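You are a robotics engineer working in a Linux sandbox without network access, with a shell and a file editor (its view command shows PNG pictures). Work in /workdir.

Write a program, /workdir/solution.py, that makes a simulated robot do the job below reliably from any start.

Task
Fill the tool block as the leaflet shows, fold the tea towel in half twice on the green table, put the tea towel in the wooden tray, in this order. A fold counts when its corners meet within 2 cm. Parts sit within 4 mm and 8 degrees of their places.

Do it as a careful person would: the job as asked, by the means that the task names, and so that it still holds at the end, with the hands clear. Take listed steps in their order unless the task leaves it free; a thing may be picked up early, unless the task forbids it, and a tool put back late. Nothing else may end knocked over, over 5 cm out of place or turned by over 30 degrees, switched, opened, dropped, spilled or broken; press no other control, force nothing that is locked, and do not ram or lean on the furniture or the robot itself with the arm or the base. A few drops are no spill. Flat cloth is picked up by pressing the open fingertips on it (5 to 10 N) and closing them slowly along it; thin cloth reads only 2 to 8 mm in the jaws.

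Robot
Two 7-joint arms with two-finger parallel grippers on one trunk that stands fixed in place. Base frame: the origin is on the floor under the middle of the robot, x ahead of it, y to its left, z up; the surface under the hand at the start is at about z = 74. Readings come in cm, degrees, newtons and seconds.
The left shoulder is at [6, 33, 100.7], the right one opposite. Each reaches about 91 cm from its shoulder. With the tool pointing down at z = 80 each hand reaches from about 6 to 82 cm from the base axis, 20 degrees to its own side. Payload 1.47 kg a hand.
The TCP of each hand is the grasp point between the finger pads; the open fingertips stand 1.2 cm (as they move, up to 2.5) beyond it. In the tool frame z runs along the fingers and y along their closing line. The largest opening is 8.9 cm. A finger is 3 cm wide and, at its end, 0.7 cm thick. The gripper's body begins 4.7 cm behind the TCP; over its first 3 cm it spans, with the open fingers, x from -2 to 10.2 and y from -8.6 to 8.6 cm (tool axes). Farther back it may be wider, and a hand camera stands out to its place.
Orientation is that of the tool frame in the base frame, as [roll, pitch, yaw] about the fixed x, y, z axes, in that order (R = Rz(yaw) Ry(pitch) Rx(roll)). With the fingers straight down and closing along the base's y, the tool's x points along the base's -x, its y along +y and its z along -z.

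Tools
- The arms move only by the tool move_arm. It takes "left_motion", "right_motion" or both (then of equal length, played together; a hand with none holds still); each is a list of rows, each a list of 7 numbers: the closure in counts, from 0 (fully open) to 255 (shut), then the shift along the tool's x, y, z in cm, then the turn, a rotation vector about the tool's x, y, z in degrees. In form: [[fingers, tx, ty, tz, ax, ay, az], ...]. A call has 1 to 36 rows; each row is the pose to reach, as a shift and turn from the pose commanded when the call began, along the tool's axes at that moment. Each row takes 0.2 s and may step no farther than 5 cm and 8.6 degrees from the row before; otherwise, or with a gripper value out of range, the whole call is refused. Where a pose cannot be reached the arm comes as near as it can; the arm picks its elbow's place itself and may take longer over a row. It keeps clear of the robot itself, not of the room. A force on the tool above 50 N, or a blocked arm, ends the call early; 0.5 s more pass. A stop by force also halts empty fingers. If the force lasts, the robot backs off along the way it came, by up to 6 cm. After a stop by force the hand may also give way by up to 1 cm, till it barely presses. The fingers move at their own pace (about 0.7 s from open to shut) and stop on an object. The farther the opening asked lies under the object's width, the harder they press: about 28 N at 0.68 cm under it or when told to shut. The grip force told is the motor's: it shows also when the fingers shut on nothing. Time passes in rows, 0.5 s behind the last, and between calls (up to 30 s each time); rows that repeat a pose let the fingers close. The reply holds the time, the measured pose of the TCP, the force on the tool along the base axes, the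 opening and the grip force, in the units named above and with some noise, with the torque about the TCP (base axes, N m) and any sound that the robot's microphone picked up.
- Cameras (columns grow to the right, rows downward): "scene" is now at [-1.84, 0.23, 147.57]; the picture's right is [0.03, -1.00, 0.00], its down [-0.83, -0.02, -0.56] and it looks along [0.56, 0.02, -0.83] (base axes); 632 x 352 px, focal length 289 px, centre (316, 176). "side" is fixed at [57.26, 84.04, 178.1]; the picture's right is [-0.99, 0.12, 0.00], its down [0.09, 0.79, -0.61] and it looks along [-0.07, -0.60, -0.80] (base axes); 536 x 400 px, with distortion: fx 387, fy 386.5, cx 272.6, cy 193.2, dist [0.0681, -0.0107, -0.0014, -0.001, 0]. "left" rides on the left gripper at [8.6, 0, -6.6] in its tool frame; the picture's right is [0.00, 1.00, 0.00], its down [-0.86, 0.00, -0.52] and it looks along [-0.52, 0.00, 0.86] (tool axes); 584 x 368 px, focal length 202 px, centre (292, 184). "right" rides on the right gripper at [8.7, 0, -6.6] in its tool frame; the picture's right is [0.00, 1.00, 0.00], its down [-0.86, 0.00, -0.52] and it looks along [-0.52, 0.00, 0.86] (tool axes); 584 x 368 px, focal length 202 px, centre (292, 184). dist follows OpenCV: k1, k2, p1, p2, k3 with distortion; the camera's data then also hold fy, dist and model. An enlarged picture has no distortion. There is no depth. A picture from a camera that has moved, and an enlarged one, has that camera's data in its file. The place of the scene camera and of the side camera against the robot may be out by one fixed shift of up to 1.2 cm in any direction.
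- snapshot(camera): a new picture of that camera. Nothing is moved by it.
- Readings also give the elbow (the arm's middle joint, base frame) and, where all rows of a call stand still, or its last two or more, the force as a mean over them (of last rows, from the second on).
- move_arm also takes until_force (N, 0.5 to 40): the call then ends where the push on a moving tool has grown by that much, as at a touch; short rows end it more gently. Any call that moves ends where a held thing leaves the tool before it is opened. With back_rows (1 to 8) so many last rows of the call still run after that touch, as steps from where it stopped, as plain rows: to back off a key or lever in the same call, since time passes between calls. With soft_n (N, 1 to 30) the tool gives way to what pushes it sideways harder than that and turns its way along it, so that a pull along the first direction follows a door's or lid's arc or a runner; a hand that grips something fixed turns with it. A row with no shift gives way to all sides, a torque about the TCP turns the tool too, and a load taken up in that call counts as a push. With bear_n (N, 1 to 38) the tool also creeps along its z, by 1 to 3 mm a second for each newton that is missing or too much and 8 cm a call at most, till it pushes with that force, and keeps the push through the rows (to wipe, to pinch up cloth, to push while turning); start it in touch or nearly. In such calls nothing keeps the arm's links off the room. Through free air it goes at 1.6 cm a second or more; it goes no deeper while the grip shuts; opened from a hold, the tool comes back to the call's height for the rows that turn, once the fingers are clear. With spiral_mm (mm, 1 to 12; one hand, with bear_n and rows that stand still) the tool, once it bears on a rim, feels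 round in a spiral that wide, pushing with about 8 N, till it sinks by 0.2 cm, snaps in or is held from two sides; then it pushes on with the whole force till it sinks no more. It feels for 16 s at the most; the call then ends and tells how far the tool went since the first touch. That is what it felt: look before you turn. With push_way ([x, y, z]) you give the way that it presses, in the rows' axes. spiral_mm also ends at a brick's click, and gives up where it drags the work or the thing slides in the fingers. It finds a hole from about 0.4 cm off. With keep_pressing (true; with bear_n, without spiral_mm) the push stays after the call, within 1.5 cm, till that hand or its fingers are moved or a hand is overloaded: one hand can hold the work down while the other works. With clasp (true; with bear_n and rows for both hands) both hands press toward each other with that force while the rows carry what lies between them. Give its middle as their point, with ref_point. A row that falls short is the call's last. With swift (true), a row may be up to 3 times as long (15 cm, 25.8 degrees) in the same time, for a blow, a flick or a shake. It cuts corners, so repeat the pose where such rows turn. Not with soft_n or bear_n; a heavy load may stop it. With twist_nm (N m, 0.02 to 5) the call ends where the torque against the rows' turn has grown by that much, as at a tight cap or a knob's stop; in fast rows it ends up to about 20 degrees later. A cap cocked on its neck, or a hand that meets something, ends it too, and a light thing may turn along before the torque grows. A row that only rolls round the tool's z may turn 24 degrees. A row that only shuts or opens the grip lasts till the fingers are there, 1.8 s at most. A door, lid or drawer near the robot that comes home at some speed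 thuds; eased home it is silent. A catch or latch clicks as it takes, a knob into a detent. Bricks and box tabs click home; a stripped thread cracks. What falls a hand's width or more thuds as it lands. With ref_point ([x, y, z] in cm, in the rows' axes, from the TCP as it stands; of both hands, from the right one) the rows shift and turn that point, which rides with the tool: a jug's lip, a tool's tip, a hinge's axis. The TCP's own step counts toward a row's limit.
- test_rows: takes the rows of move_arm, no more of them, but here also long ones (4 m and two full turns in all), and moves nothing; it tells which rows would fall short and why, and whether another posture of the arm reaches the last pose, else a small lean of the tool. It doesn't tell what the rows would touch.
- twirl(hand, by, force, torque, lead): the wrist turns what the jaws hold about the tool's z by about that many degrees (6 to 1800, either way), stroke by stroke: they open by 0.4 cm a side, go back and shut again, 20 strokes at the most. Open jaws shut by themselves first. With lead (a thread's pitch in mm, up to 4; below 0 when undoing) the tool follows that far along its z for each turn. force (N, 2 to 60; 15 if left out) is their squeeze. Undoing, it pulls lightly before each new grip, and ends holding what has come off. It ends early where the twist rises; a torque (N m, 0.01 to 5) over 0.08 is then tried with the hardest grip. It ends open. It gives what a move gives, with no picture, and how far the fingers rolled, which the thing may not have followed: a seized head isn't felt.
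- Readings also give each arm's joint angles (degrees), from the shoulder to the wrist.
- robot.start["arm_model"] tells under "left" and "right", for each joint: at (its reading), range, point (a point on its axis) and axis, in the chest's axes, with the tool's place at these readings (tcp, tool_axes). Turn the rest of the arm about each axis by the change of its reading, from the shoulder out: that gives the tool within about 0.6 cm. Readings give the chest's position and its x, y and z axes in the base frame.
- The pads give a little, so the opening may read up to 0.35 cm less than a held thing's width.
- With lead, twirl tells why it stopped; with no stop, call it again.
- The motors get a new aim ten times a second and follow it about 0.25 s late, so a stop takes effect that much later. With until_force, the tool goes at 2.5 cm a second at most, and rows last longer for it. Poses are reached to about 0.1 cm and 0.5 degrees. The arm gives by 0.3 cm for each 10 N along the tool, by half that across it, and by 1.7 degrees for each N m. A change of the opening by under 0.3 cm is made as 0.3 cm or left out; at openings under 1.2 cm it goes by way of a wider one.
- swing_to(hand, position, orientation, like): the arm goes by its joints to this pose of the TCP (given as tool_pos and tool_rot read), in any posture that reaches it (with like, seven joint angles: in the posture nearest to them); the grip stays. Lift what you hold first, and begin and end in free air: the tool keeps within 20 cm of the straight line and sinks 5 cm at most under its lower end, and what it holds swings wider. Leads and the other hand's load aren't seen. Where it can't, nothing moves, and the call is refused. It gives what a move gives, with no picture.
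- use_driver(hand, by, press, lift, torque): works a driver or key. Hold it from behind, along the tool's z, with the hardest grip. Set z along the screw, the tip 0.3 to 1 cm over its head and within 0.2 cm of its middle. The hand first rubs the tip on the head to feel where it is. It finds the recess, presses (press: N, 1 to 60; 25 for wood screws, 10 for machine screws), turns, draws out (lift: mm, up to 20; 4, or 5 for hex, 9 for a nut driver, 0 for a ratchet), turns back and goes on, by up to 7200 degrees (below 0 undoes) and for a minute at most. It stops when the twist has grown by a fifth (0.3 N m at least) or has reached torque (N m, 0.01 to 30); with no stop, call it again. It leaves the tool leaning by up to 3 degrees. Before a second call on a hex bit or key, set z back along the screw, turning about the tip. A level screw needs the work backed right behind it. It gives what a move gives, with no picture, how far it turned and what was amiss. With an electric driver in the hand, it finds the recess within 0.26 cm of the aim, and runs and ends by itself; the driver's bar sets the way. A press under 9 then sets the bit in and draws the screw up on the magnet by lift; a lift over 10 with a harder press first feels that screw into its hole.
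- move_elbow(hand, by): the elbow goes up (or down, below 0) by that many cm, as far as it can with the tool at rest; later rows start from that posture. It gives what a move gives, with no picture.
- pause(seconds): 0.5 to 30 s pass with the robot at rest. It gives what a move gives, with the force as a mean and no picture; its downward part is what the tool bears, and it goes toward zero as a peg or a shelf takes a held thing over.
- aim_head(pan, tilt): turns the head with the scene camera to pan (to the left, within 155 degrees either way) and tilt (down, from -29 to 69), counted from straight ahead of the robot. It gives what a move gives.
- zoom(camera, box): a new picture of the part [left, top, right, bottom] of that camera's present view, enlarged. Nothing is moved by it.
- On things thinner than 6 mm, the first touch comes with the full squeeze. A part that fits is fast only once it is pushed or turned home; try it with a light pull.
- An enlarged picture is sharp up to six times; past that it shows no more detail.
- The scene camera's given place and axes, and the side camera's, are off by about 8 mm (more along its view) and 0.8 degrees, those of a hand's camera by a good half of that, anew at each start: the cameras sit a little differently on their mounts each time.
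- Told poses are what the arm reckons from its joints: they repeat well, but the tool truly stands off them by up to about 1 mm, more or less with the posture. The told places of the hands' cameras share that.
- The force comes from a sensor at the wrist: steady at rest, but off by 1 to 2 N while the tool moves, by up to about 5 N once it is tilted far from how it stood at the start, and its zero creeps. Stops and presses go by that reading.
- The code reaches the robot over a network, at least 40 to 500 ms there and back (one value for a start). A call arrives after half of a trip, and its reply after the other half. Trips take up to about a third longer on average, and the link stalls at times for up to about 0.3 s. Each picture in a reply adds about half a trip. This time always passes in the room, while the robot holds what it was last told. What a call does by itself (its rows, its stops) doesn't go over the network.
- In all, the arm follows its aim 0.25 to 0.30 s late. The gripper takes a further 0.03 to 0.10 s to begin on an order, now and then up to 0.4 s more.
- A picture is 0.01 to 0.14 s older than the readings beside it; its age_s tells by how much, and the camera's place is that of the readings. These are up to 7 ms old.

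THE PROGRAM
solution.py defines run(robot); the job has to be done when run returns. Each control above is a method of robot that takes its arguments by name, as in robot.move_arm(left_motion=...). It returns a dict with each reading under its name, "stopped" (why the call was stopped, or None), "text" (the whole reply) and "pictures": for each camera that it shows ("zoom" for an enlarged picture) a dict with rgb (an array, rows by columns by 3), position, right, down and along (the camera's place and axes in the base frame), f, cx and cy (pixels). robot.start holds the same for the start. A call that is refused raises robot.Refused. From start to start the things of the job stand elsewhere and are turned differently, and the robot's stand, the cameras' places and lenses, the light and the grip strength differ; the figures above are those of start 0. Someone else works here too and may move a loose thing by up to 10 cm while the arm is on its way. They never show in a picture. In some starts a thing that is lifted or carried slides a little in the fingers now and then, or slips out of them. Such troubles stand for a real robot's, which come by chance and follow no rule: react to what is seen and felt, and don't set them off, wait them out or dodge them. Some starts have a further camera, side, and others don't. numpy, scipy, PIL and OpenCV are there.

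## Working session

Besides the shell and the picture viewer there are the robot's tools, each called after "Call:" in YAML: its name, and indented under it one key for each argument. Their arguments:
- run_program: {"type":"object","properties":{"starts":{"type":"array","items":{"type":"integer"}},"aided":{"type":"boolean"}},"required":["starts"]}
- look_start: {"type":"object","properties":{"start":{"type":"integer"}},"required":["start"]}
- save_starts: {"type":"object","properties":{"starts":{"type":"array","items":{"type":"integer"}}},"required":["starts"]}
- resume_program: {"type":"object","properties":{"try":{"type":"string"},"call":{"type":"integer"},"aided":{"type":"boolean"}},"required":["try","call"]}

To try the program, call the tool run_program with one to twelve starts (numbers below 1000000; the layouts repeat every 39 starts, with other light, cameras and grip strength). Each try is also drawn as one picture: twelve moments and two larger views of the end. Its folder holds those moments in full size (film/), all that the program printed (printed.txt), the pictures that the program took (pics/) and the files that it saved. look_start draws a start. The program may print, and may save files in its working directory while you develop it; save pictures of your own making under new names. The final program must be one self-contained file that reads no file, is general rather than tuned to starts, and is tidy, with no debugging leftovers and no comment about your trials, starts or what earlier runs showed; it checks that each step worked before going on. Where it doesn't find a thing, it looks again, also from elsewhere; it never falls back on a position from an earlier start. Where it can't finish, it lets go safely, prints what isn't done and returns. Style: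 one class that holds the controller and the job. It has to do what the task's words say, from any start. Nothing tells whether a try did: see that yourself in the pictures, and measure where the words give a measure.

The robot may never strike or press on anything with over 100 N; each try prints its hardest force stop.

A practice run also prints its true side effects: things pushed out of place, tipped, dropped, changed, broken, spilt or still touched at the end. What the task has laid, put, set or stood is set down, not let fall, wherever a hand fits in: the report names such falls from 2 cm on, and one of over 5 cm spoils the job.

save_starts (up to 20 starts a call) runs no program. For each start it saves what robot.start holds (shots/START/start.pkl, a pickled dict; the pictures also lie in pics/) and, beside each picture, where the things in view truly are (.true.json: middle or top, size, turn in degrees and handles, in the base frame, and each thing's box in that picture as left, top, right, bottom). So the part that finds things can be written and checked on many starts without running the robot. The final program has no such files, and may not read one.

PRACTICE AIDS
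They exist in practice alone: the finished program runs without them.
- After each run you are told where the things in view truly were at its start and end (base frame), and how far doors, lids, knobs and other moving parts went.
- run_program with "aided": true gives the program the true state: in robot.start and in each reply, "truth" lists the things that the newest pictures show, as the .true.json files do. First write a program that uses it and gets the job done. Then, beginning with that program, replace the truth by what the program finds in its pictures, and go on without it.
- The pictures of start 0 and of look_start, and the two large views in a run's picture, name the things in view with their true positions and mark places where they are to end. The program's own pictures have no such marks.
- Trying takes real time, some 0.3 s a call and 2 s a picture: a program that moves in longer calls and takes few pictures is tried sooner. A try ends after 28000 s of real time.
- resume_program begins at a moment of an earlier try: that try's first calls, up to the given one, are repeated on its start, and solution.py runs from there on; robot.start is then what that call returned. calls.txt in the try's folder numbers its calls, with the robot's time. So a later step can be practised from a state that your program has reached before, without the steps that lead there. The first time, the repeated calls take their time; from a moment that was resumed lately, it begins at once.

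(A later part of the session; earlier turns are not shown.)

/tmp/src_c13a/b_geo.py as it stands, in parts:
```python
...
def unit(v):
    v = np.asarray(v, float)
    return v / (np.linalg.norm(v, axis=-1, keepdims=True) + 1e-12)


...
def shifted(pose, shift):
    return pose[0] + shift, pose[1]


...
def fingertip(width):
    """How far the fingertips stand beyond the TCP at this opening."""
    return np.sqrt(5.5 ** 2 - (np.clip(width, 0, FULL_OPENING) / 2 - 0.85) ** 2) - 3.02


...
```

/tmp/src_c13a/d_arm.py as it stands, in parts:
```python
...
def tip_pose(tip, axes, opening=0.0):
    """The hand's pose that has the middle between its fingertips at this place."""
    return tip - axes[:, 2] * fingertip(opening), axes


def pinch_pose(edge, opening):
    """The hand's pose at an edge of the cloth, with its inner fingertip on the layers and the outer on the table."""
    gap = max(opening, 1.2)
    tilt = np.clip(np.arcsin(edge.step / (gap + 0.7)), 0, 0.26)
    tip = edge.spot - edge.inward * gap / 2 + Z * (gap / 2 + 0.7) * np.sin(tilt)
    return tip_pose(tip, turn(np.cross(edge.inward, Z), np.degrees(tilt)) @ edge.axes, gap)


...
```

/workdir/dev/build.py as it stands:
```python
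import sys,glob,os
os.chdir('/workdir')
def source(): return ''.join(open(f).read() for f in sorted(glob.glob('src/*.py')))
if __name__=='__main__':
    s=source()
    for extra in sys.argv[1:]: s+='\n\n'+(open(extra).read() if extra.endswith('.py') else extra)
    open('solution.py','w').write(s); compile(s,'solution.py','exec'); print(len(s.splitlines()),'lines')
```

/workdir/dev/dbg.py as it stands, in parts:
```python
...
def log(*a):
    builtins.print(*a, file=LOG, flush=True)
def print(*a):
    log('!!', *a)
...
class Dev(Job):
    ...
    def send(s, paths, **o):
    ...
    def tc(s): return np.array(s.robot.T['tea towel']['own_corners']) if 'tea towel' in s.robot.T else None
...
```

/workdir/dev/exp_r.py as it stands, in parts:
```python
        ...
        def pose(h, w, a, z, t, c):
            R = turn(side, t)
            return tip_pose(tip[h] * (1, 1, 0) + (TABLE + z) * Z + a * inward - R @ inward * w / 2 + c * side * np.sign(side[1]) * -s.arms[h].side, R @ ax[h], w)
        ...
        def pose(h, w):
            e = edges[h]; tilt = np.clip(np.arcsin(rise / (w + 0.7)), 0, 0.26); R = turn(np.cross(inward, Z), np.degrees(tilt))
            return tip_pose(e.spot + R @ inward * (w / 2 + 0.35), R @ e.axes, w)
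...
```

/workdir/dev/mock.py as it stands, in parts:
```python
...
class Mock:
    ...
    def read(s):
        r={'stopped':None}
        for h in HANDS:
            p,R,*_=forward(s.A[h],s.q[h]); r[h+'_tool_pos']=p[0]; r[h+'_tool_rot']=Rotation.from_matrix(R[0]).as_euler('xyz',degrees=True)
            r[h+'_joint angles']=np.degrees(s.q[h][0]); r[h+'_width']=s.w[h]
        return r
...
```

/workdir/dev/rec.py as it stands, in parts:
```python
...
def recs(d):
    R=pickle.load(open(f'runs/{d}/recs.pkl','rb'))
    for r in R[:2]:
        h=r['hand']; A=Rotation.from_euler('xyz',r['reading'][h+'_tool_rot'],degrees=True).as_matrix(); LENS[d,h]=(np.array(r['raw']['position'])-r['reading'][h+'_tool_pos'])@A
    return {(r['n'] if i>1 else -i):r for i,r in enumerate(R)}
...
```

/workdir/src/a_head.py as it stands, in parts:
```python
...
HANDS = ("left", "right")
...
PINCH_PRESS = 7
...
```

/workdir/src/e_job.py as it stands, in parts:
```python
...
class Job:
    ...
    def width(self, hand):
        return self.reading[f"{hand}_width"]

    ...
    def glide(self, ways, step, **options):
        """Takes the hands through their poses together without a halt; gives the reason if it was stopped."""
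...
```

View /workdir/view/a.png

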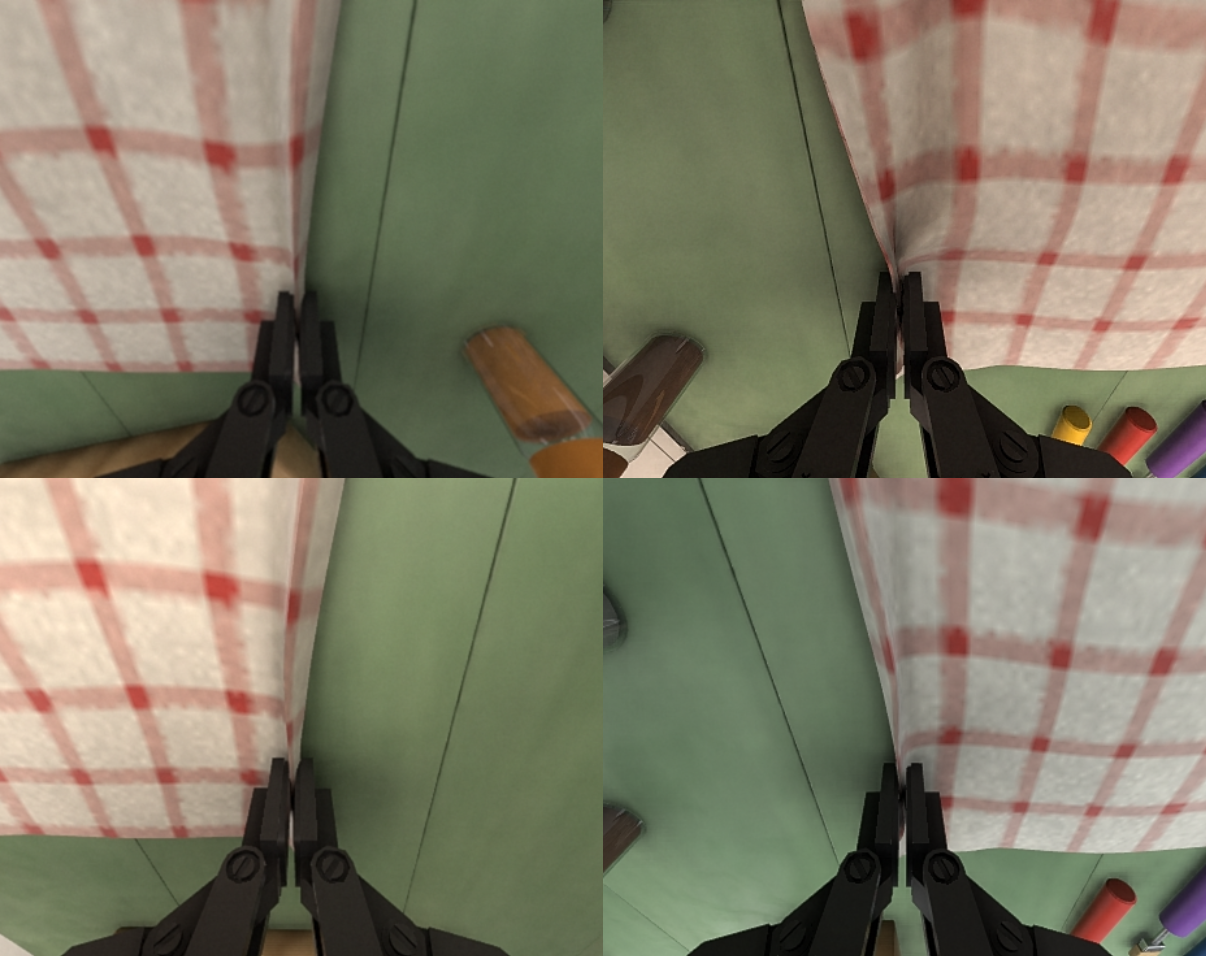

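```bash
cd /workdir && cat > dev/exp_q.py <<'E'
def MAIN(s):
    hands = HANDS
    y = s.pose('right')[1][:, 1] * (1, 1, 0); inward = unit(y * np.sign(y @ -X)); side = np.cross(inward, Z)
    t0 = s.tc(); F = np.array([side, -inward, Z]).T
    edges = {}
    for h in hands:
        p, R = s.pose(h); tip = p + R[:, 2] * fingertip(5.5)
        edges[h] = Record(spot=tip + inward * 5.5 / 2, inward=inward, axes=R, step=0)
    base = np.r_[np.arange(5.5 - STEP, 0, -STEP), 0, 0, 0]
    ops = {h: np.r_[[5.5] * max(k, 0), base, [0] * max(-k, 0)] for h, k in (('left', LEAD), ('right', -LEAD))}
    s.opening.update(ops)
    s.send({h: [shifted(pinch_pose(e, o), APART * s.arms[h].side * side * min((5.5 - o) / 2, 1)) for o in ops[h]] for h, e in edges.items()}, bear_n=PINCH_PRESS)
    f = [s.reading[h + '_ft_force'][1] for h in hands]
    s.glide({h: [tip_pose(e.spot - inward * 1.5 + 0.8 * Z + APART * s.arms[h].side * side, e.axes)] for h, e in edges.items()}, 1.0)
    log('PQ', LEAD, STEP, APART, [s.width(h) for h in hands], *[((q - o) @ F).round(1) for q, o in zip(s.tc()[1:3], t0[1:3])], 'f', f, [s.reading[h + '_ft_force'][1] for h in hands], 'grip', s.reading['left_gripper_force'])
    for h in hands: s.robot.snapshot(camera=h)
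E
cat > dev/rs3.py <<'E'
import sys,glob,cv2,numpy as np
cols=[]
for r in sys.argv[1:]:
    d=glob.glob(f'runs/{r}_*')[0]; print(d[5:],open(d+'/log.txt').readline().strip())
    cols.append(np.vstack([cv2.imread(sorted(glob.glob(f'{d}/pics/*_{h}.png'))[-1])[60:250,202:382] for h in ('right','left')]))
cv2.imwrite('view/a.png',np.hstack(cols))
E
python dev/build.py dev/dbg.py dev/exp_q.py 'LEAD,STEP,APART=-3,.4,0' dev/resume.py
```

```text
2302 lines
```

Call:
resume_program:
  try: "075_start27317"
  call: 11
  aided: true

```text
start 27317: the program ran to its end; ended at 33 s after 6 calls; force stops 0; side effects: tea towel is still touched; picture: runs/092_start27317/film.png
truly, at the start (base frame, cm): tool block middle [60.4, 34.0, 76.0], turned 89.0 degrees; little spade middle [41.3, 24.9, 74.7], turned 177.0 degrees; little rake middle [29.7, 31.9, 74.7], turned -178.0 degrees; little tamper middle [47.7, 32.5, 74.7], turned 180.0 degrees; little brush middle [35.5, 21.5, 74.7], turned -180.0 degrees; little dibber middle [51.8, 24.8, 74.7], turned -178.0 degrees; gravel vial middle [63.9, -0.8, 77.0], turned -85.0 degrees; sand vial middle [77.4, -2.9, 77.0], turned -58.0 degrees; charcoal vial middle [64.5, -13.1, 77.0], turned 17.0 degrees; chalk vial middle [76.5, 9.6, 77.0], turned 17.0 degrees; bark vial middle [69.5, 9.4, 77.0], turned 97.0 degrees; tea towel middle [42.7, -6.4, 74.1], its own corners [[26.8, -26.0, 74.1], [54.9, -27.7, 74.1], [57.9, 12.4, 74.1], [29.8, 14.1, 74.1]], 100% lying open; green table top [66.5, -5.0, 74.0], turned 90.0 degrees; wooden tray top [48.5, -48.0, 74.5], turned 84.0 degrees; wooden tray middle [48.5, -48.0, 75.4], turned -96.0 degrees
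truly, at the end (base frame, cm): tool block middle [60.4, 34.0, 76.0], turned 89.0 degrees; little spade middle [41.3, 24.9, 74.7], turned 177.0 degrees; little rake middle [29.7, 31.9, 74.7], turned -178.0 degrees; little tamper middle [47.7, 32.5, 74.7], turned 180.0 degrees; little brush middle [35.5, 21.5, 74.7], turned -180.0 degrees; little dibber middle [51.8, 24.8, 74.7], turned -178.0 degrees; gravel vial middle [63.9, -0.8, 77.0], turned -85.0 degrees; sand vial middle [77.4, -2.9, 77.0], turned -58.0 degrees; charcoal vial middle [64.5, -13.1, 77.0], turned 17.0 degrees; chalk vial middle [76.5, 9.6, 77.0], turned 17.0 degrees; bark vial middle [69.5, 9.4, 77.0], turned 97.0 degrees; tea towel middle [43.6, -6.4, 74.2], its own corners [[28.0, -26.0, 74.1], [55.1, -26.4, 74.7], [57.7, 11.4, 74.9], [31.1, 14.1, 74.1]], 95% lying open; green table top [66.5, -5.0, 74.0], turned 90.0 degrees; wooden tray top [48.5, -48.0, 74.5], turned 84.0 degrees; wooden tray middle [48.5, -48.0, 75.4], turned -96.0 degrees; tool block leaflet middle [92.7, 17.9, 87.3], turned -94.0 degrees
```

```bash
cd /workdir && python dev/build.py dev/dbg.py dev/exp_q.py 'LEAD,STEP,APART=3,.4,0' dev/resume.py
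```

```text
2302 lines
```

Call:
resume_program:
  try: "075_start27317"
  call: 11
  aided: true

```text
start 27317: the program ran to its end; ended at 28 s after 6 calls; force stops 0; side effects: tea towel is still touched; picture: runs/093_start27317/film.png
truly, at the start (base frame, cm): tool block middle [60.4, 34.0, 76.0], turned 89.0 degrees; little spade middle [41.3, 24.9, 74.7], turned 177.0 degrees; little rake middle [29.7, 31.9, 74.7], turned -178.0 degrees; little tamper middle [47.7, 32.5, 74.7], turned 180.0 degrees; little brush middle [35.5, 21.5, 74.7], turned -180.0 degrees; little dibber middle [51.8, 24.8, 74.7], turned -178.0 degrees; gravel vial middle [63.9, -0.8, 77.0], turned -85.0 degrees; sand vial middle [77.4, -2.9, 77.0], turned -58.0 degrees; charcoal vial middle [64.5, -13.1, 77.0], turned 17.0 degrees; chalk vial middle [76.5, 9.6, 77.0], turned 17.0 degrees; bark vial middle [69.5, 9.4, 77.0], turned 97.0 degrees; tea towel middle [42.7, -6.4, 74.1], its own corners [[26.8, -26.0, 74.1], [54.9, -27.7, 74.1], [57.9, 12.4, 74.1], [29.8, 14.1, 74.1]], 100% lying open; green table top [66.5, -5.0, 74.0], turned 90.0 degrees; wooden tray top [48.5, -48.0, 74.5], turned 84.0 degrees; wooden tray middle [48.5, -48.0, 75.4], turned -96.0 degrees
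truly, at the end (base frame, cm): tool block middle [60.4, 34.0, 76.0], turned 89.0 degrees; little spade middle [41.3, 24.9, 74.7], turned 177.0 degrees; little rake middle [29.7, 31.9, 74.7], turned -178.0 degrees; little tamper middle [47.7, 32.5, 74.7], turned 180.0 degrees; little brush middle [35.5, 21.5, 74.7], turned -180.0 degrees; little dibber middle [51.8, 24.8, 74.7], turned -178.0 degrees; gravel vial middle [63.9, -0.8, 77.0], turned -85.0 degrees; sand vial middle [77.4, -2.9, 77.0], turned -58.0 degrees; charcoal vial middle [64.5, -13.1, 77.0], turned 17.0 degrees; chalk vial middle [76.5, 9.6, 77.0], turned 17.0 degrees; bark vial middle [69.5, 9.4, 77.0], turned 97.0 degrees; tea towel middle [43.7, -6.4, 74.2], its own corners [[28.0, -26.0, 74.1], [55.1, -26.4, 74.6], [58.0, 11.2, 74.6], [31.2, 14.1, 74.1]], 95% lying open; green table top [66.5, -5.0, 74.0], turned 90.0 degrees; wooden tray middle [48.5, -48.0, 75.4], turned -96.0 degrees; tool block leaflet middle [92.7, 17.9, 87.3], turned -94.0 degrees
```

Call:
resume_program:
  try: "075_start27334"
  call: 11
  aided: true

```text
start 27334: the program ran to its end; ended at 28 s after 6 calls; force stops 0; side effects: tea towel is still touched; picture: runs/094_start27334/film.png
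truly, at the start (base frame, cm): tool block middle [65.9, 32.2, 76.0], turned 109.0 degrees; little spade middle [46.3, 25.1, 74.7], turned 178.0 degrees; little rake middle [36.3, 31.2, 74.7], turned 174.0 degrees; little tamper middle [50.6, 27.9, 74.7], turned 176.0 degrees; little brush middle [40.8, 24.5, 74.7], turned 178.0 degrees; little dibber middle [54.3, 28.2, 74.7], turned 178.0 degrees; gravel vial middle [76.1, 5.0, 77.0], turned -73.0 degrees; sand vial middle [83.4, -3.8, 77.0], turned -116.0 degrees; charcoal vial middle [70.3, 3.6, 77.0], turned 59.0 degrees; chalk vial middle [73.9, -19.2, 77.0], turned -122.0 degrees; bark vial middle [63.3, 13.9, 77.0], turned 174.0 degrees; tea towel middle [49.7, -8.4, 74.1], its own corners [[34.8, -28.9, 74.1], [63.0, -29.1, 74.1], [63.9, 11.2, 74.1], [35.7, 11.4, 74.1]], 100% lying open; green table top [71.5, -5.0, 74.0], turned 90.0 degrees; wooden tray top [56.6, -45.0, 74.5], turned 93.0 degrees
truly, at the end (base frame, cm): tool block middle [65.9, 32.2, 76.0], turned 109.0 degrees; little spade middle [46.3, 25.1, 74.7], turned 178.0 degrees; little rake middle [36.3, 31.2, 74.7], turned 174.0 degrees; little tamper middle [50.6, 27.9, 74.7], turned 176.0 degrees; little brush middle [40.8, 24.5, 74.7], turned 178.0 degrees; little dibber middle [54.3, 28.2, 74.7], turned 178.0 degrees; gravel vial middle [76.1, 5.0, 77.0], turned -73.0 degrees; sand vial middle [83.4, -3.8, 77.0], turned -116.0 degrees; charcoal vial middle [70.3, 3.6, 77.0], turned 59.0 degrees; chalk vial middle [73.9, -19.2, 77.0], turned -122.0 degrees; bark vial middle [63.3, 13.9, 77.0], turned 174.0 degrees; tea towel middle [50.2, -8.3, 74.2], its own corners [[35.4, -28.7, 74.1], [62.6, -27.7, 74.5], [63.6, 10.3, 74.5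], [36.7, 11.5, 74.1]], 95% lying open; green table top [71.5, -5.0, 74.0], turned 90.0 degrees; wooden tray top [56.6, -45.0, 74.5], turned 93.0 degrees; wooden tray middle [56.6, -45.0, 75.4], turned -87.0 degrees; tool block leaflet middle [90.5, 25.9, 87.3], turned -88.0 degrees
```

```bash
cd /workdir && python dev/build.py dev/dbg.py dev/exp_q.py 'LEAD,STEP,APART=0,.4,0' dev/resume.py
```

```text
2302 lines
```

Call:
resume_program:
  try: "075_start27334"
  call: 11
  aided: true

```text
start 27334: the program ran to its end; ended at 27 s after 6 calls; force stops 0; side effects: tea towel is still touched; picture: runs/095_start27334/film.png
truly, at the start (base frame, cm): tool block middle [65.9, 32.2, 76.0], turned 109.0 degrees; little spade middle [46.3, 25.1, 74.7], turned 178.0 degrees; little rake middle [36.3, 31.2, 74.7], turned 174.0 degrees; little tamper middle [50.6, 27.9, 74.7], turned 176.0 degrees; little brush middle [40.8, 24.5, 74.7], turned 178.0 degrees; little dibber middle [54.3, 28.2, 74.7], turned 178.0 degrees; gravel vial middle [76.1, 5.0, 77.0], turned -73.0 degrees; sand vial middle [83.4, -3.8, 77.0], turned -116.0 degrees; charcoal vial middle [70.3, 3.6, 77.0], turned 59.0 degrees; chalk vial middle [73.9, -19.2, 77.0], turned -122.0 degrees; bark vial middle [63.3, 13.9, 77.0], turned 174.0 degrees; tea towel middle [49.7, -8.4, 74.1], its own corners [[34.8, -28.9, 74.1], [63.0, -29.1, 74.1], [63.9, 11.2, 74.1], [35.7, 11.4, 74.1]], 100% lying open; green table top [71.5, -5.0, 74.0], turned 90.0 degrees; wooden tray top [56.6, -45.0, 74.5], turned 93.0 degrees
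truly, at the end (base frame, cm): tool block middle [65.9, 32.2, 76.0], turned 109.0 degrees; little spade middle [46.3, 25.1, 74.7], turned 178.0 degrees; little rake middle [36.3, 31.2, 74.7], turned 174.0 degrees; little tamper middle [50.6, 27.9, 74.7], turned 176.0 degrees; little brush middle [40.8, 24.5, 74.7], turned 178.0 degrees; little dibber middle [54.3, 28.2, 74.7], turned 178.0 degrees; gravel vial middle [76.1, 5.0, 77.0], turned -73.0 degrees; sand vial middle [83.4, -3.8, 77.0], turned -116.0 degrees; charcoal vial middle [70.3, 3.6, 77.0], turned 59.0 degrees; chalk vial middle [73.9, -19.2, 77.0], turned -122.0 degrees; bark vial middle [63.3, 13.9, 77.0], turned 174.0 degrees; tea towel middle [50.8, -8.2, 74.2], its own corners [[35.4, -28.0, 74.1], [62.6, -27.2, 74.4], [63.3, 10.3, 74.6], [38.8, 12.0, 74.1]], 91% lying open; green table top [71.5, -5.0, 74.0], turned 90.0 degrees; wooden tray top [56.6, -45.0, 74.5], turned 93.0 degrees; wooden tray middle [56.6, -45.0, 75.4], turned -87.0 degrees; tool block leaflet middle [90.5, 25.9, 87.3], turned -88.0 degrees
```

```bash
cd /workdir && python dev/rs3.py 092 093 094 095
```

```text
092_start27317 PQ -3 0.4 0 [0.24, 0.24] [1.3 0.1 0.6] [-1.  -0.1  0.8] f [0.3, 1.0] [-0.5, 0.7] grip 28.0
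093_start27317 PQ 3 0.4 0 [0.24, 0.24] [1.3 0.1 0.5] [-1.2  0.2  0.5] f [-0.1, 0.3] [-0.7, 0.6] grip 18.0
094_start27334 PQ 3 0.4 0 [0.25, 0.25] [ 1.4 -0.4  0.4] [-0.8 -0.3  0.4] f [-0.6, 0.3] [-1.0, 0.3] grip 26.9
095_start27334 PQ 0 0.4 0 [0.25, 0.25] [ 2.  -0.5  0.3] [-0.8 -0.6  0.5] f [-0.5, 0.8] [-2.4, 2.3] grip 19.0
```

View /workdir/view/a.png

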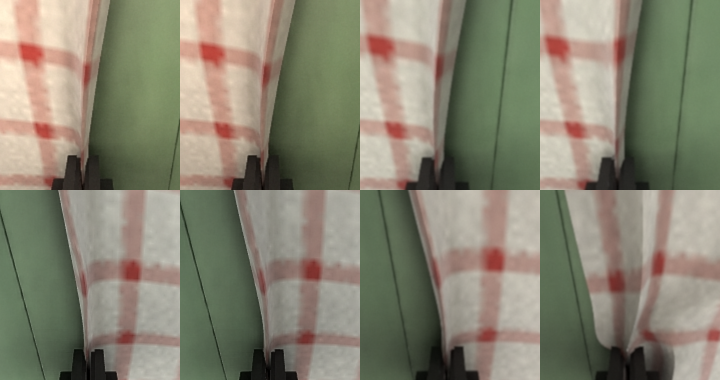

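```bash
cd /workdir && python - <<'E'
import glob,re,pickle,numpy as np
for r in range(40,76):
    out=[]
    for d in sorted(glob.glob(f'runs/{r:03d}_*')):
        try: L=open(d+'/log.txt').read().split('\n')
        except: continue
        b=[l for l in L if 'folds 1' in l and 'miss' in l]
        if b:
            g=re.findall(r'\[([^\]p]*)\]',b[0].split('miss')[1]); out.append('%d:%.1f/%.1f'%(int(d.split('start')[1])%39,float(g[0].split()[0]),float(g[1].split()[0])))
    if out: print(r,'full' if any('seated' in l for l in L) else 'towel',*out)
for d in sorted(glob.glob('runs/073_*'))[:6]:
    R=pickle.load(open(d+'/recs.pkl','rb')); g=R[-1]['reading']; print(g['left_ft_force'],g['right_ft_force'],end=' | ')
E
```

```text
40 towel 0:0.5/-0.3 4:0.2/-0.7 10:0.0/-0.6 11:-0.1/-0.2 30:0.2/-0.7 31:0.1/-0.6
45 towel 0:0.1/-0.6 1:0.2/-0.5 4:0.0/-0.4 10:0.1/-0.7 11:0.3/-0.6 19:0.2/-0.7 21:0.2/-0.8 31:0.4/-0.6
47 towel 1:0.1/-0.3 10:0.5/-0.7 21:0.2/-0.8 30:-0.1/-0.4 36:0.4/-0.5
49 towel 1:0.3/0.0 4:-0.1/-0.1 21:0.2/-0.3 10:0.2/-0.2 11:0.2/0.1 19:0.2/0.1 30:0.2/-0.2 36:0.2/-0.3
50 towel 19:0.2/0.1
51 towel 36:0.2/-0.3
52 towel 19:0.2/0.1
53 towel 19:0.2/0.1
54 towel 19:0.2/0.1
55 towel 11:0.2/0.1
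57 towel 2:0.1/-0.4 3:0.1/-1.0 4:0.2/-0.8 7:0.3/-0.7 9:0.3/-1.0 11:0.2/-0.9 18:0.0/-0.2 37:0.3/-0.7
66 towel 0:0.2/-0.5 4:0.3/-0.6 7:0.3/-0.2 12:0.4/-0.4 16:0.5/-0.9 18:0.1/0.1 22:0.4/-0.6 24:0.6/-0.7 25:-0.5/0.5 26:-1.4/-0.8 30:0.1/0.1 33:0.0/0.0
67 towel 30:0.1/0.1
71 full 2:0.0/-0.6 7:0.0/-0.7 9:0.2/-0.7 12:0.3/-1.1 16:0.2/-0.6 18:0.2/-0.5 22:0.3/-1.1 25:0.0/-0.7 26:0.4/-0.7 30:0.1/-0.4 31:0.1/-0.3 37:0.3/-0.5
73 full 17:-0.1/-0.3 19:0.1/-0.6 20:0.2/-0.5 23:0.4/-0.7 24:0.1/-0.6 27:0.1/-0.7 28:0.1/-0.2 29:0.3/-0.7 32:0.2/-0.5 33:0.2/-0.7 34:0.4/-0.5
75 towel 17:0.5/-0.4 20:0.0/-0.5 23:0.1/-0.5 28:-1.2/-3.2 33:0.2/-0.6 34:-2.3/-1.4
[0.1, 0.2, -0.4] [0.3, 1.0, 0.2] | [0.1, 0.9, -0.3] [0.2, 0.7, -0.5] | [-0.2, 0.0, 0.0] [1.1, 0.4, -1.0] | [0.3, 1.3, -0.1] [0.3, 0.6, -0.7] | [-0.6, -0.8, -0.9] [0.2, -0.3, -0.1] | [-0.8, 0.5, 0.5] [0.8, -0.2, -0.4] | 
```

```bash
cd /workdir && wc -l src/*.py && sed -n 735,1100p src/e_job.py
```

```text
    97 src/a_head.py
   327 src/b_geo.py
   427 src/c_find.py
   265 src/d_arm.py
  1019 src/e_job.py
     4 src/z_tail.py
  2139 total
                elif self.loose_parts():
                    plan = self.next_plan()
                    colour = plan.colour
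                    self.pick(plan)
                elif self.block_is_full():
                    return
            except self.troubles as trouble:
                print(f"Trying again: {trouble}.")
                self.failures[colour] += 1
                self.unfound = set()
                setbacks += 1
                if setbacks > 24:
                    break
        raise RuntimeError("the tool block isn't filled")

    # ------------------------------------------------------------------------------------ the towel

    def look_at_towel(self):
        """The corners of the towel, seen from above it; the tray is noted on the way."""
        self.park("left")
        for back, aside, height in ((4, 0, 27), (4, 0, 32), (8, -10, 35), (-2, 10, 35)):
            x, y = self.where("towel")[:2] + (-back, aside)
            pic = self.look_from("right", np.clip(x, 33, 58), np.clip(y, self.where("right edge") + 25, 15), height, 0)
            self.note_tray(pic)

            def allowed(points):
                return self.open_table(points, 0, ("block", "leaflet")) & self.before_leaflet(pic, points)

            self.remember("towel", *find_towel(pic, allowed), moved=True)
            in_tray = within_footprint(self.where("tray"), TRAY_SIZE, self.where("towel"))
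            corners = towel_corners(pic, allowed, 1.3 if in_tray else 0.3)
            if corners is not None:
                return corners
        raise RuntimeError("the towel isn't in sight")

    def check_towel(self, corners):
        if not towel_lies_at(self.picture("right"), corners, 1.5 + 0.3 * self.failures["towel"]):
            raise RuntimeError("the towel isn't where it was seen")

    def press_on(self, poses, force):
        """Presses the fingertips on the towel at these poses; gives how far they sank beyond them."""
        self.glide({hand: [shifted(pose, 0.6 * Z)] for hand, pose in poses.items()}, 2.0)
        self.send({hand: [self.pose(hand)] * 7 for hand in poses}, bear_n=force)
        sunk = {hand: self.pose(hand)[0] - pose[0] for hand, pose in poses.items()}
        if max(abs(shift[2]) for shift in sunk.values()) > 0.7:
            raise RuntimeError("the fingertips don't rest on the towel")
        return sunk

    def pinch(self, edges, onward, corners):
        """Pinches all layers of the towel at an edge for each hand, in postures that can go onward."""
        downs = {hand: pinch_pose(edge, edge.opening) for hand, edge in edges.items()}
        for hand, down in downs.items():
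            self.opening[hand] = edges[hand].opening
            self.travel(hand, shifted(down, 8 * Z), [down, *onward[hand]])
        self.check_towel(corners)
        sunk = self.press_on(downs, PINCH_PRESS)
        openings = np.r_[np.arange(edges["right"].opening - 0.4, 0, -0.4), 0, 0, 0]
        self.opening.update(dict.fromkeys(edges, openings))
        if self.send({hand: [shifted(pinch_pose(edge, opening), sunk[hand]) for opening in openings]
                      for hand, edge in edges.items()}, bear_n=PINCH_PRESS):
            self.send({hand: [self.pose(hand)] * 3 for hand in edges})
        if min(map(self.width, edges)) < 0.1:
            raise RuntimeError("the fingers took no cloth")

    def draw(self, ways, step=1.5):
        """Moves the pinched towel, which has to stay in the fingers."""
        stopped = self.glide(ways, step)
        if stopped or min(map(self.width, ways)) < 0.1:
            raise RuntimeError(f"the towel didn't come along ({stopped or 'the fingers are empty'})")

    def release_cloth(self, hands, inward=None, drop=0.0):
        """Opens the fingers slowly, strokes the turned-up edge flat along inward, and lifts the hands."""
        self.opening.update(dict.fromkeys(hands, np.linspace(1.5, RELEASE, 5)))
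        self.send({hand: [self.pose(hand)] * 5 for hand in hands})
        if inward is not None:
            bodies = self.obstacles("right", ["other arm"])[1:]
            for reach, tilt in STROKES:
                ways = {hand: stroke_way(self.pose(hand), inward, reach, drop, tilt) for hand in hands}
                if all(hand_clearance(way, RELEASE, bodies) > -0.3 for way in ways.values()):
                    break
            self.glide(ways, 0.7)
        self.lift_off(hands)

    def lift_off(self, hands):
        for _ in range(3):
            ways = {hand: [shifted(self.pose(hand), max(TABLE + 12 - self.pose(hand)[0][2], 1) * Z)] for hand in hands}
            if not self.glide(ways, 3.0):
                return

    def slide_towel(self, poses, corners):
        """The right hand presses its open fingertips on the towel and slides it through these poses on the table."""
        self.opening["right"] = opening = FULL_OPENING - 0.5
        way = [tip_pose(place(pose, 0.2 * Z), hand_axes(pose[2] - 90), opening) for pose in poses]
        self.travel("right", shifted(way[0], 8 * Z), way)
        self.check_towel(corners)
        sunk = self.press_on({"right": way[0]}, 8)["right"]
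        self.glide({"right": [shifted(pose, sunk) for pose in way[1:]]}, 1.2, bear_n=8)
        self.lift_off(["right"])

    def pull_for(self, corners):
        """How far the open towel is drawn away from the robot and the table's edge before it is folded."""
        near = corners[:, 0].min()
        return max(2.0, 30 - near, self.where("near edge") + 3.5 - near)

    def lack_of_room(self, corners, folds):
        """By how much the tray is in the way of the towel's right edge, once that is drawn off the table's edge."""
        near_right, far_right, _, near_left = corners
        leftward, pull = unit(near_left - near_right), 0 if folds else self.pull_for(corners)
        rim = outline_of(tray_corners(self.where("tray")), 0) - near_right
        along, gap = rim @ np.cross(leftward, Z), rim @ -leftward
        return np.max(0.8 - gap, where=(along > 0) & (along < norm(far_right - near_right) + pull), initial=0)

    def draw_aside(self, corners, folds):
        """Slides the towel away from the tray by its left end."""
        near_right, _, far_left, near_left = corners
        leftward = unit(near_left - near_right)
        spots = [(near_left + far_left) / 2 + way * leftward for way in (-3, self.lack_of_room(corners, folds) - 2)]
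        self.slide_towel([(*spot[:2], heading(leftward) - 90) for spot in spots], corners)

    def fold_lengthwise(self, corners):
        """Both hands draw the towel a little off the table's edge and lay its far edge on the near one."""
        near_right, far_right, far_left, near_left = corners
        leftward = unit(far_left + near_left - far_right - near_right)
        inward, half = np.cross(Z, leftward), TOWEL_SIZE / 2
        middle = (far_left + far_right) / 2 + inward * half[1]
        edges, ways, pull = {}, {}, self.pull_for(corners)
        for hand in ("right", "left"):
            side = self.arms[hand].side
            line = middle + side * leftward * (half[0] - INSET)
            edge = edges[hand] = cloth_edge(side, line - inward * half[1], inward, 0)
            start = edge.spot - inward * (pull + 0.5)
            end = line + inward * (half[1] - edge.bite - pull + 0.95 - 0.15 * side) - (0.65 - 0.15 * side) * leftward
            ways[hand] = [tip_pose(start + 0.8 * Z, edge.axes), *fold_way(start, end, 10, 1.2, edge.axes)]
        self.pinch(edges, {hand: [*way, shifted(way[-1], 7 * inward)] for hand, way in ways.items()}, corners)
        self.draw({hand: way[:1] for hand, way in ways.items()}, 1.0)
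        self.draw({hand: way[1:] for hand, way in ways.items()})
        self.release_cloth(HANDS, inward, 0.3)
        self.remember("towel", np.r_[(middle + inward * (half[1] / 2 - pull))[:2], heading(leftward)], 1, True)

    def fold_across(self, corners):
        """The right hand lays the left end of the once folded towel on its right end."""
        near_right, _, _, near_left = corners
        inward = unit(near_right - near_left)
        away = np.cross(Z, inward)
        edge = cloth_edge(-1, near_left + INSET * away, inward, 1)
        end = near_right + (INSET - 0.1) * away - (edge.bite - 0.55) * inward
        way = fold_way(edge.spot - 0.5 * inward, end, 15, 2.0, edge.axes)
        stroked = stroke_way(way[-1], inward, 7, 0.5, 0)[-1]
        self.pinch({"right": edge}, {"right": [*way, stroked, shifted(stroked, 8 * Z)]}, corners)
        self.draw({"right": way})
        self.release_cloth(["right"], inward, 0.5)
        self.spine = heading(-inward)
        self.remember("towel", np.r_[(corners.mean(axis=0) + 10 * inward)[:2], heading(inward)], 1, True)

    def move_tray(self, change):
        """The right hand takes the tray by a long wall and slides it, changing its pose by so much."""
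        def way(tray):
            poses = np.linspace(tray, tray + change, 9)
            return [tip_pose(place(pose, TRAY_GRIP), hand_axes(pose[2]), TRAY_WALL) for pose in poses]

        self.opening["right"] = opening = TRAY_WALL + 1.8
        tray = self.tray_pose()
        self.travel("right", shifted(way(tray)[0], 10 * Z), way(tray))
        self.note_tray(self.picture("right"))
        if norm(way(self.tray_pose())[0][0] - way(tray)[0][0]) > 2:
            raise RuntimeError("the tray isn't where it was seen")
        tray = self.tray_pose()
        grip, *onward = way(tray)
        self.go("right", [shifted(grip, 2.5 * Z)], 3.0)
        self.go("right", [grip], 0.5, until_force=8)
        self.set_opening("right", 0.0)
        if abs(self.width("right") - TRAY_WALL) > 0.45:
            raise RuntimeError("the fingers missed the tray's wall")
        stopped = self.glide({"right": onward}, 1.0)
        position, axes = self.pose("right")
        spin = wrap(heading(-axes[:, 0]) - tray[2])
        reached = np.r_[(position - turn(Z, tray[2] + spin) @ TRAY_GRIP)[:2], tray[2] + spin]
        self.tray_moved += reached - tray
        self.remember("tray", reached, 100, True)
        self.set_opening("right", opening)
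        self.lift_off(["right"])
        if stopped:
            raise RuntimeError(f"the tray didn't come along ({stopped})")

    def tray_pose(self):
        """The tray's pose, with its y toward the long wall that faces left or, once it is turned, the robot."""
        x, y, yaw = self.where("tray")
        return np.array([x, y, wrap(yaw - 45, 180) + 45])

    def bring_to_berth(self, corners, pose, berth):
        """Slides the folded towel from its pose to its berth, turning it where it has room for that."""
        beside = berth + 3.5 * Y
        clear = pose + Y * max(beside[1] - pose[1], 0)
        self.slide_towel([pose, clear, (clear + beside) / 2, beside, berth], corners)
        self.spine = berth[2]
        self.remember("towel", berth, 1, True)

    def lay_in_tray(self, corners):
        """The next step toward the towel in the tray: the towel is drawn in by its second fold, which holds all
        layers together. For that it is slid to the tray's left, and the tray is turned endwise to it."""
        pose, length = folded_pose(corners, self.spine)
        self.spine, tray = pose[2], self.tray_pose()
        station = np.array([tray[0], max(tray[1], self.where("right edge") + 19), 90])
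        berth = station + (0, BERTH, -180)
        if not within_footprint(tray, TRAY_SIZE, outline_of(corners, -1)).any():
            if not is_near(pose, berth, (2.0, 1.3, 7)):
                return self.bring_to_berth(corners, pose, berth)
            if not is_near(tray, station, (1, 1.5, 5)):
                return self.move_tray(station - tray)
        middle = place(pose, X * length / 2)
        middle[2] += TRAY_FLOOR * within_footprint(tray, TRAY_SIZE, middle)
        edge = cloth_edge(1, middle, turn(Z, pose[2]) @ -X, 2)
        self.pinch({"right": edge}, {"right": tray_way(edge, corners, tray)}, corners)
        self.draw({"right": tray_way(edge, corners, tray)[:2]})
        self.note_tray(self.picture("right"))
        self.draw({"right": tray_way(edge, corners, self.tray_pose())[2:]})
        self.release_cloth(["right"])
        self.remember("towel", self.where("tray"), 1, True)

    def put_towel_away(self):
        """Folds the towel twice and lays it in the tray, choosing each step by how the towel lies."""
        for _ in range(20):
            try:
                corners, slack = self.look_at_towel(), 0.5 * self.failures["towel"]
                folds = folds_of(corners, 2.2 + slack)
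                if within_footprint(self.where("tray"), TRAY_SIZE, corners, 1.0).all():
                    if is_near(self.tray_moved, 0, (1.5, 1.5, 5)):
                        return
                    self.move_tray(-self.tray_moved)
                elif folds is None:
                    raise RuntimeError("the towel lies askew")
                elif folds < 2 and self.lack_of_room(corners, folds) > 0.5 + slack:
                    self.draw_aside(corners, folds)
                else:
                    (self.fold_lengthwise, self.fold_across, self.lay_in_tray)[folds](corners)
            except self.troubles as trouble:
                print(f"Trying again: {trouble}.")
                self.failures["towel"] += 1
                low = [hand for hand in HANDS if self.pose(hand)[0][2] < TABLE + 10]
                if low:
                    self.release_cloth(low)
        raise RuntimeError("the tea towel isn't folded and in the tray")

    # ------------------------------------------------------------------------------- the whole job

    def look_round(self):
        scene = self.robot.start["pictures"]["scene"]
        self.note_edges(develop(scene, np.array(scene["position"]), np.zeros(6)), 6)
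        for hand in HANDS:
            self.calibrate(hand)
        pictures = {hand: self.picture(hand, self.robot.start["pictures"][hand]) for hand in HANDS}
        for hand, pic in pictures.items():
            self.note_furniture(pic, hand)
        for pic in pictures.values():
            self.note_parts(pic)
        self.survey(4)

    def put_loads_down(self):
        """Sets down what the hands still hold, on a free spot if there is a way to one."""
        for hand in HANDS:
            try:
                if self.load[hand]:
                    self.load[hand].aside = True
                    self.deliver(hand)
            except self.troubles as trouble:
                print(f"Setting it down where it is: {trouble}.")
                if self.load[hand]:
                    self.set_down(hand, self.pose(hand)[0][2] - TABLE)

    def run(self):
        steps = [("looking over the table", self.look_round), ("filling the tool block", self.fill_block),
                 ("folding the tea towel and laying it in the tray", self.put_towel_away)]
        try:
            while steps:
                steps[0][1]()
                steps.pop(0)
            print("The job is done.")
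        except self.troubles as trouble:
            print(f"Giving up: {trouble}. Not done: {'; '.join(name for name, _ in steps)}.")
            try:
                self.put_loads_down()
                for hand in HANDS:
                    self.park(hand)
            except self.troubles as last:
                print(f"The hands stay where they are: {last}.")
```

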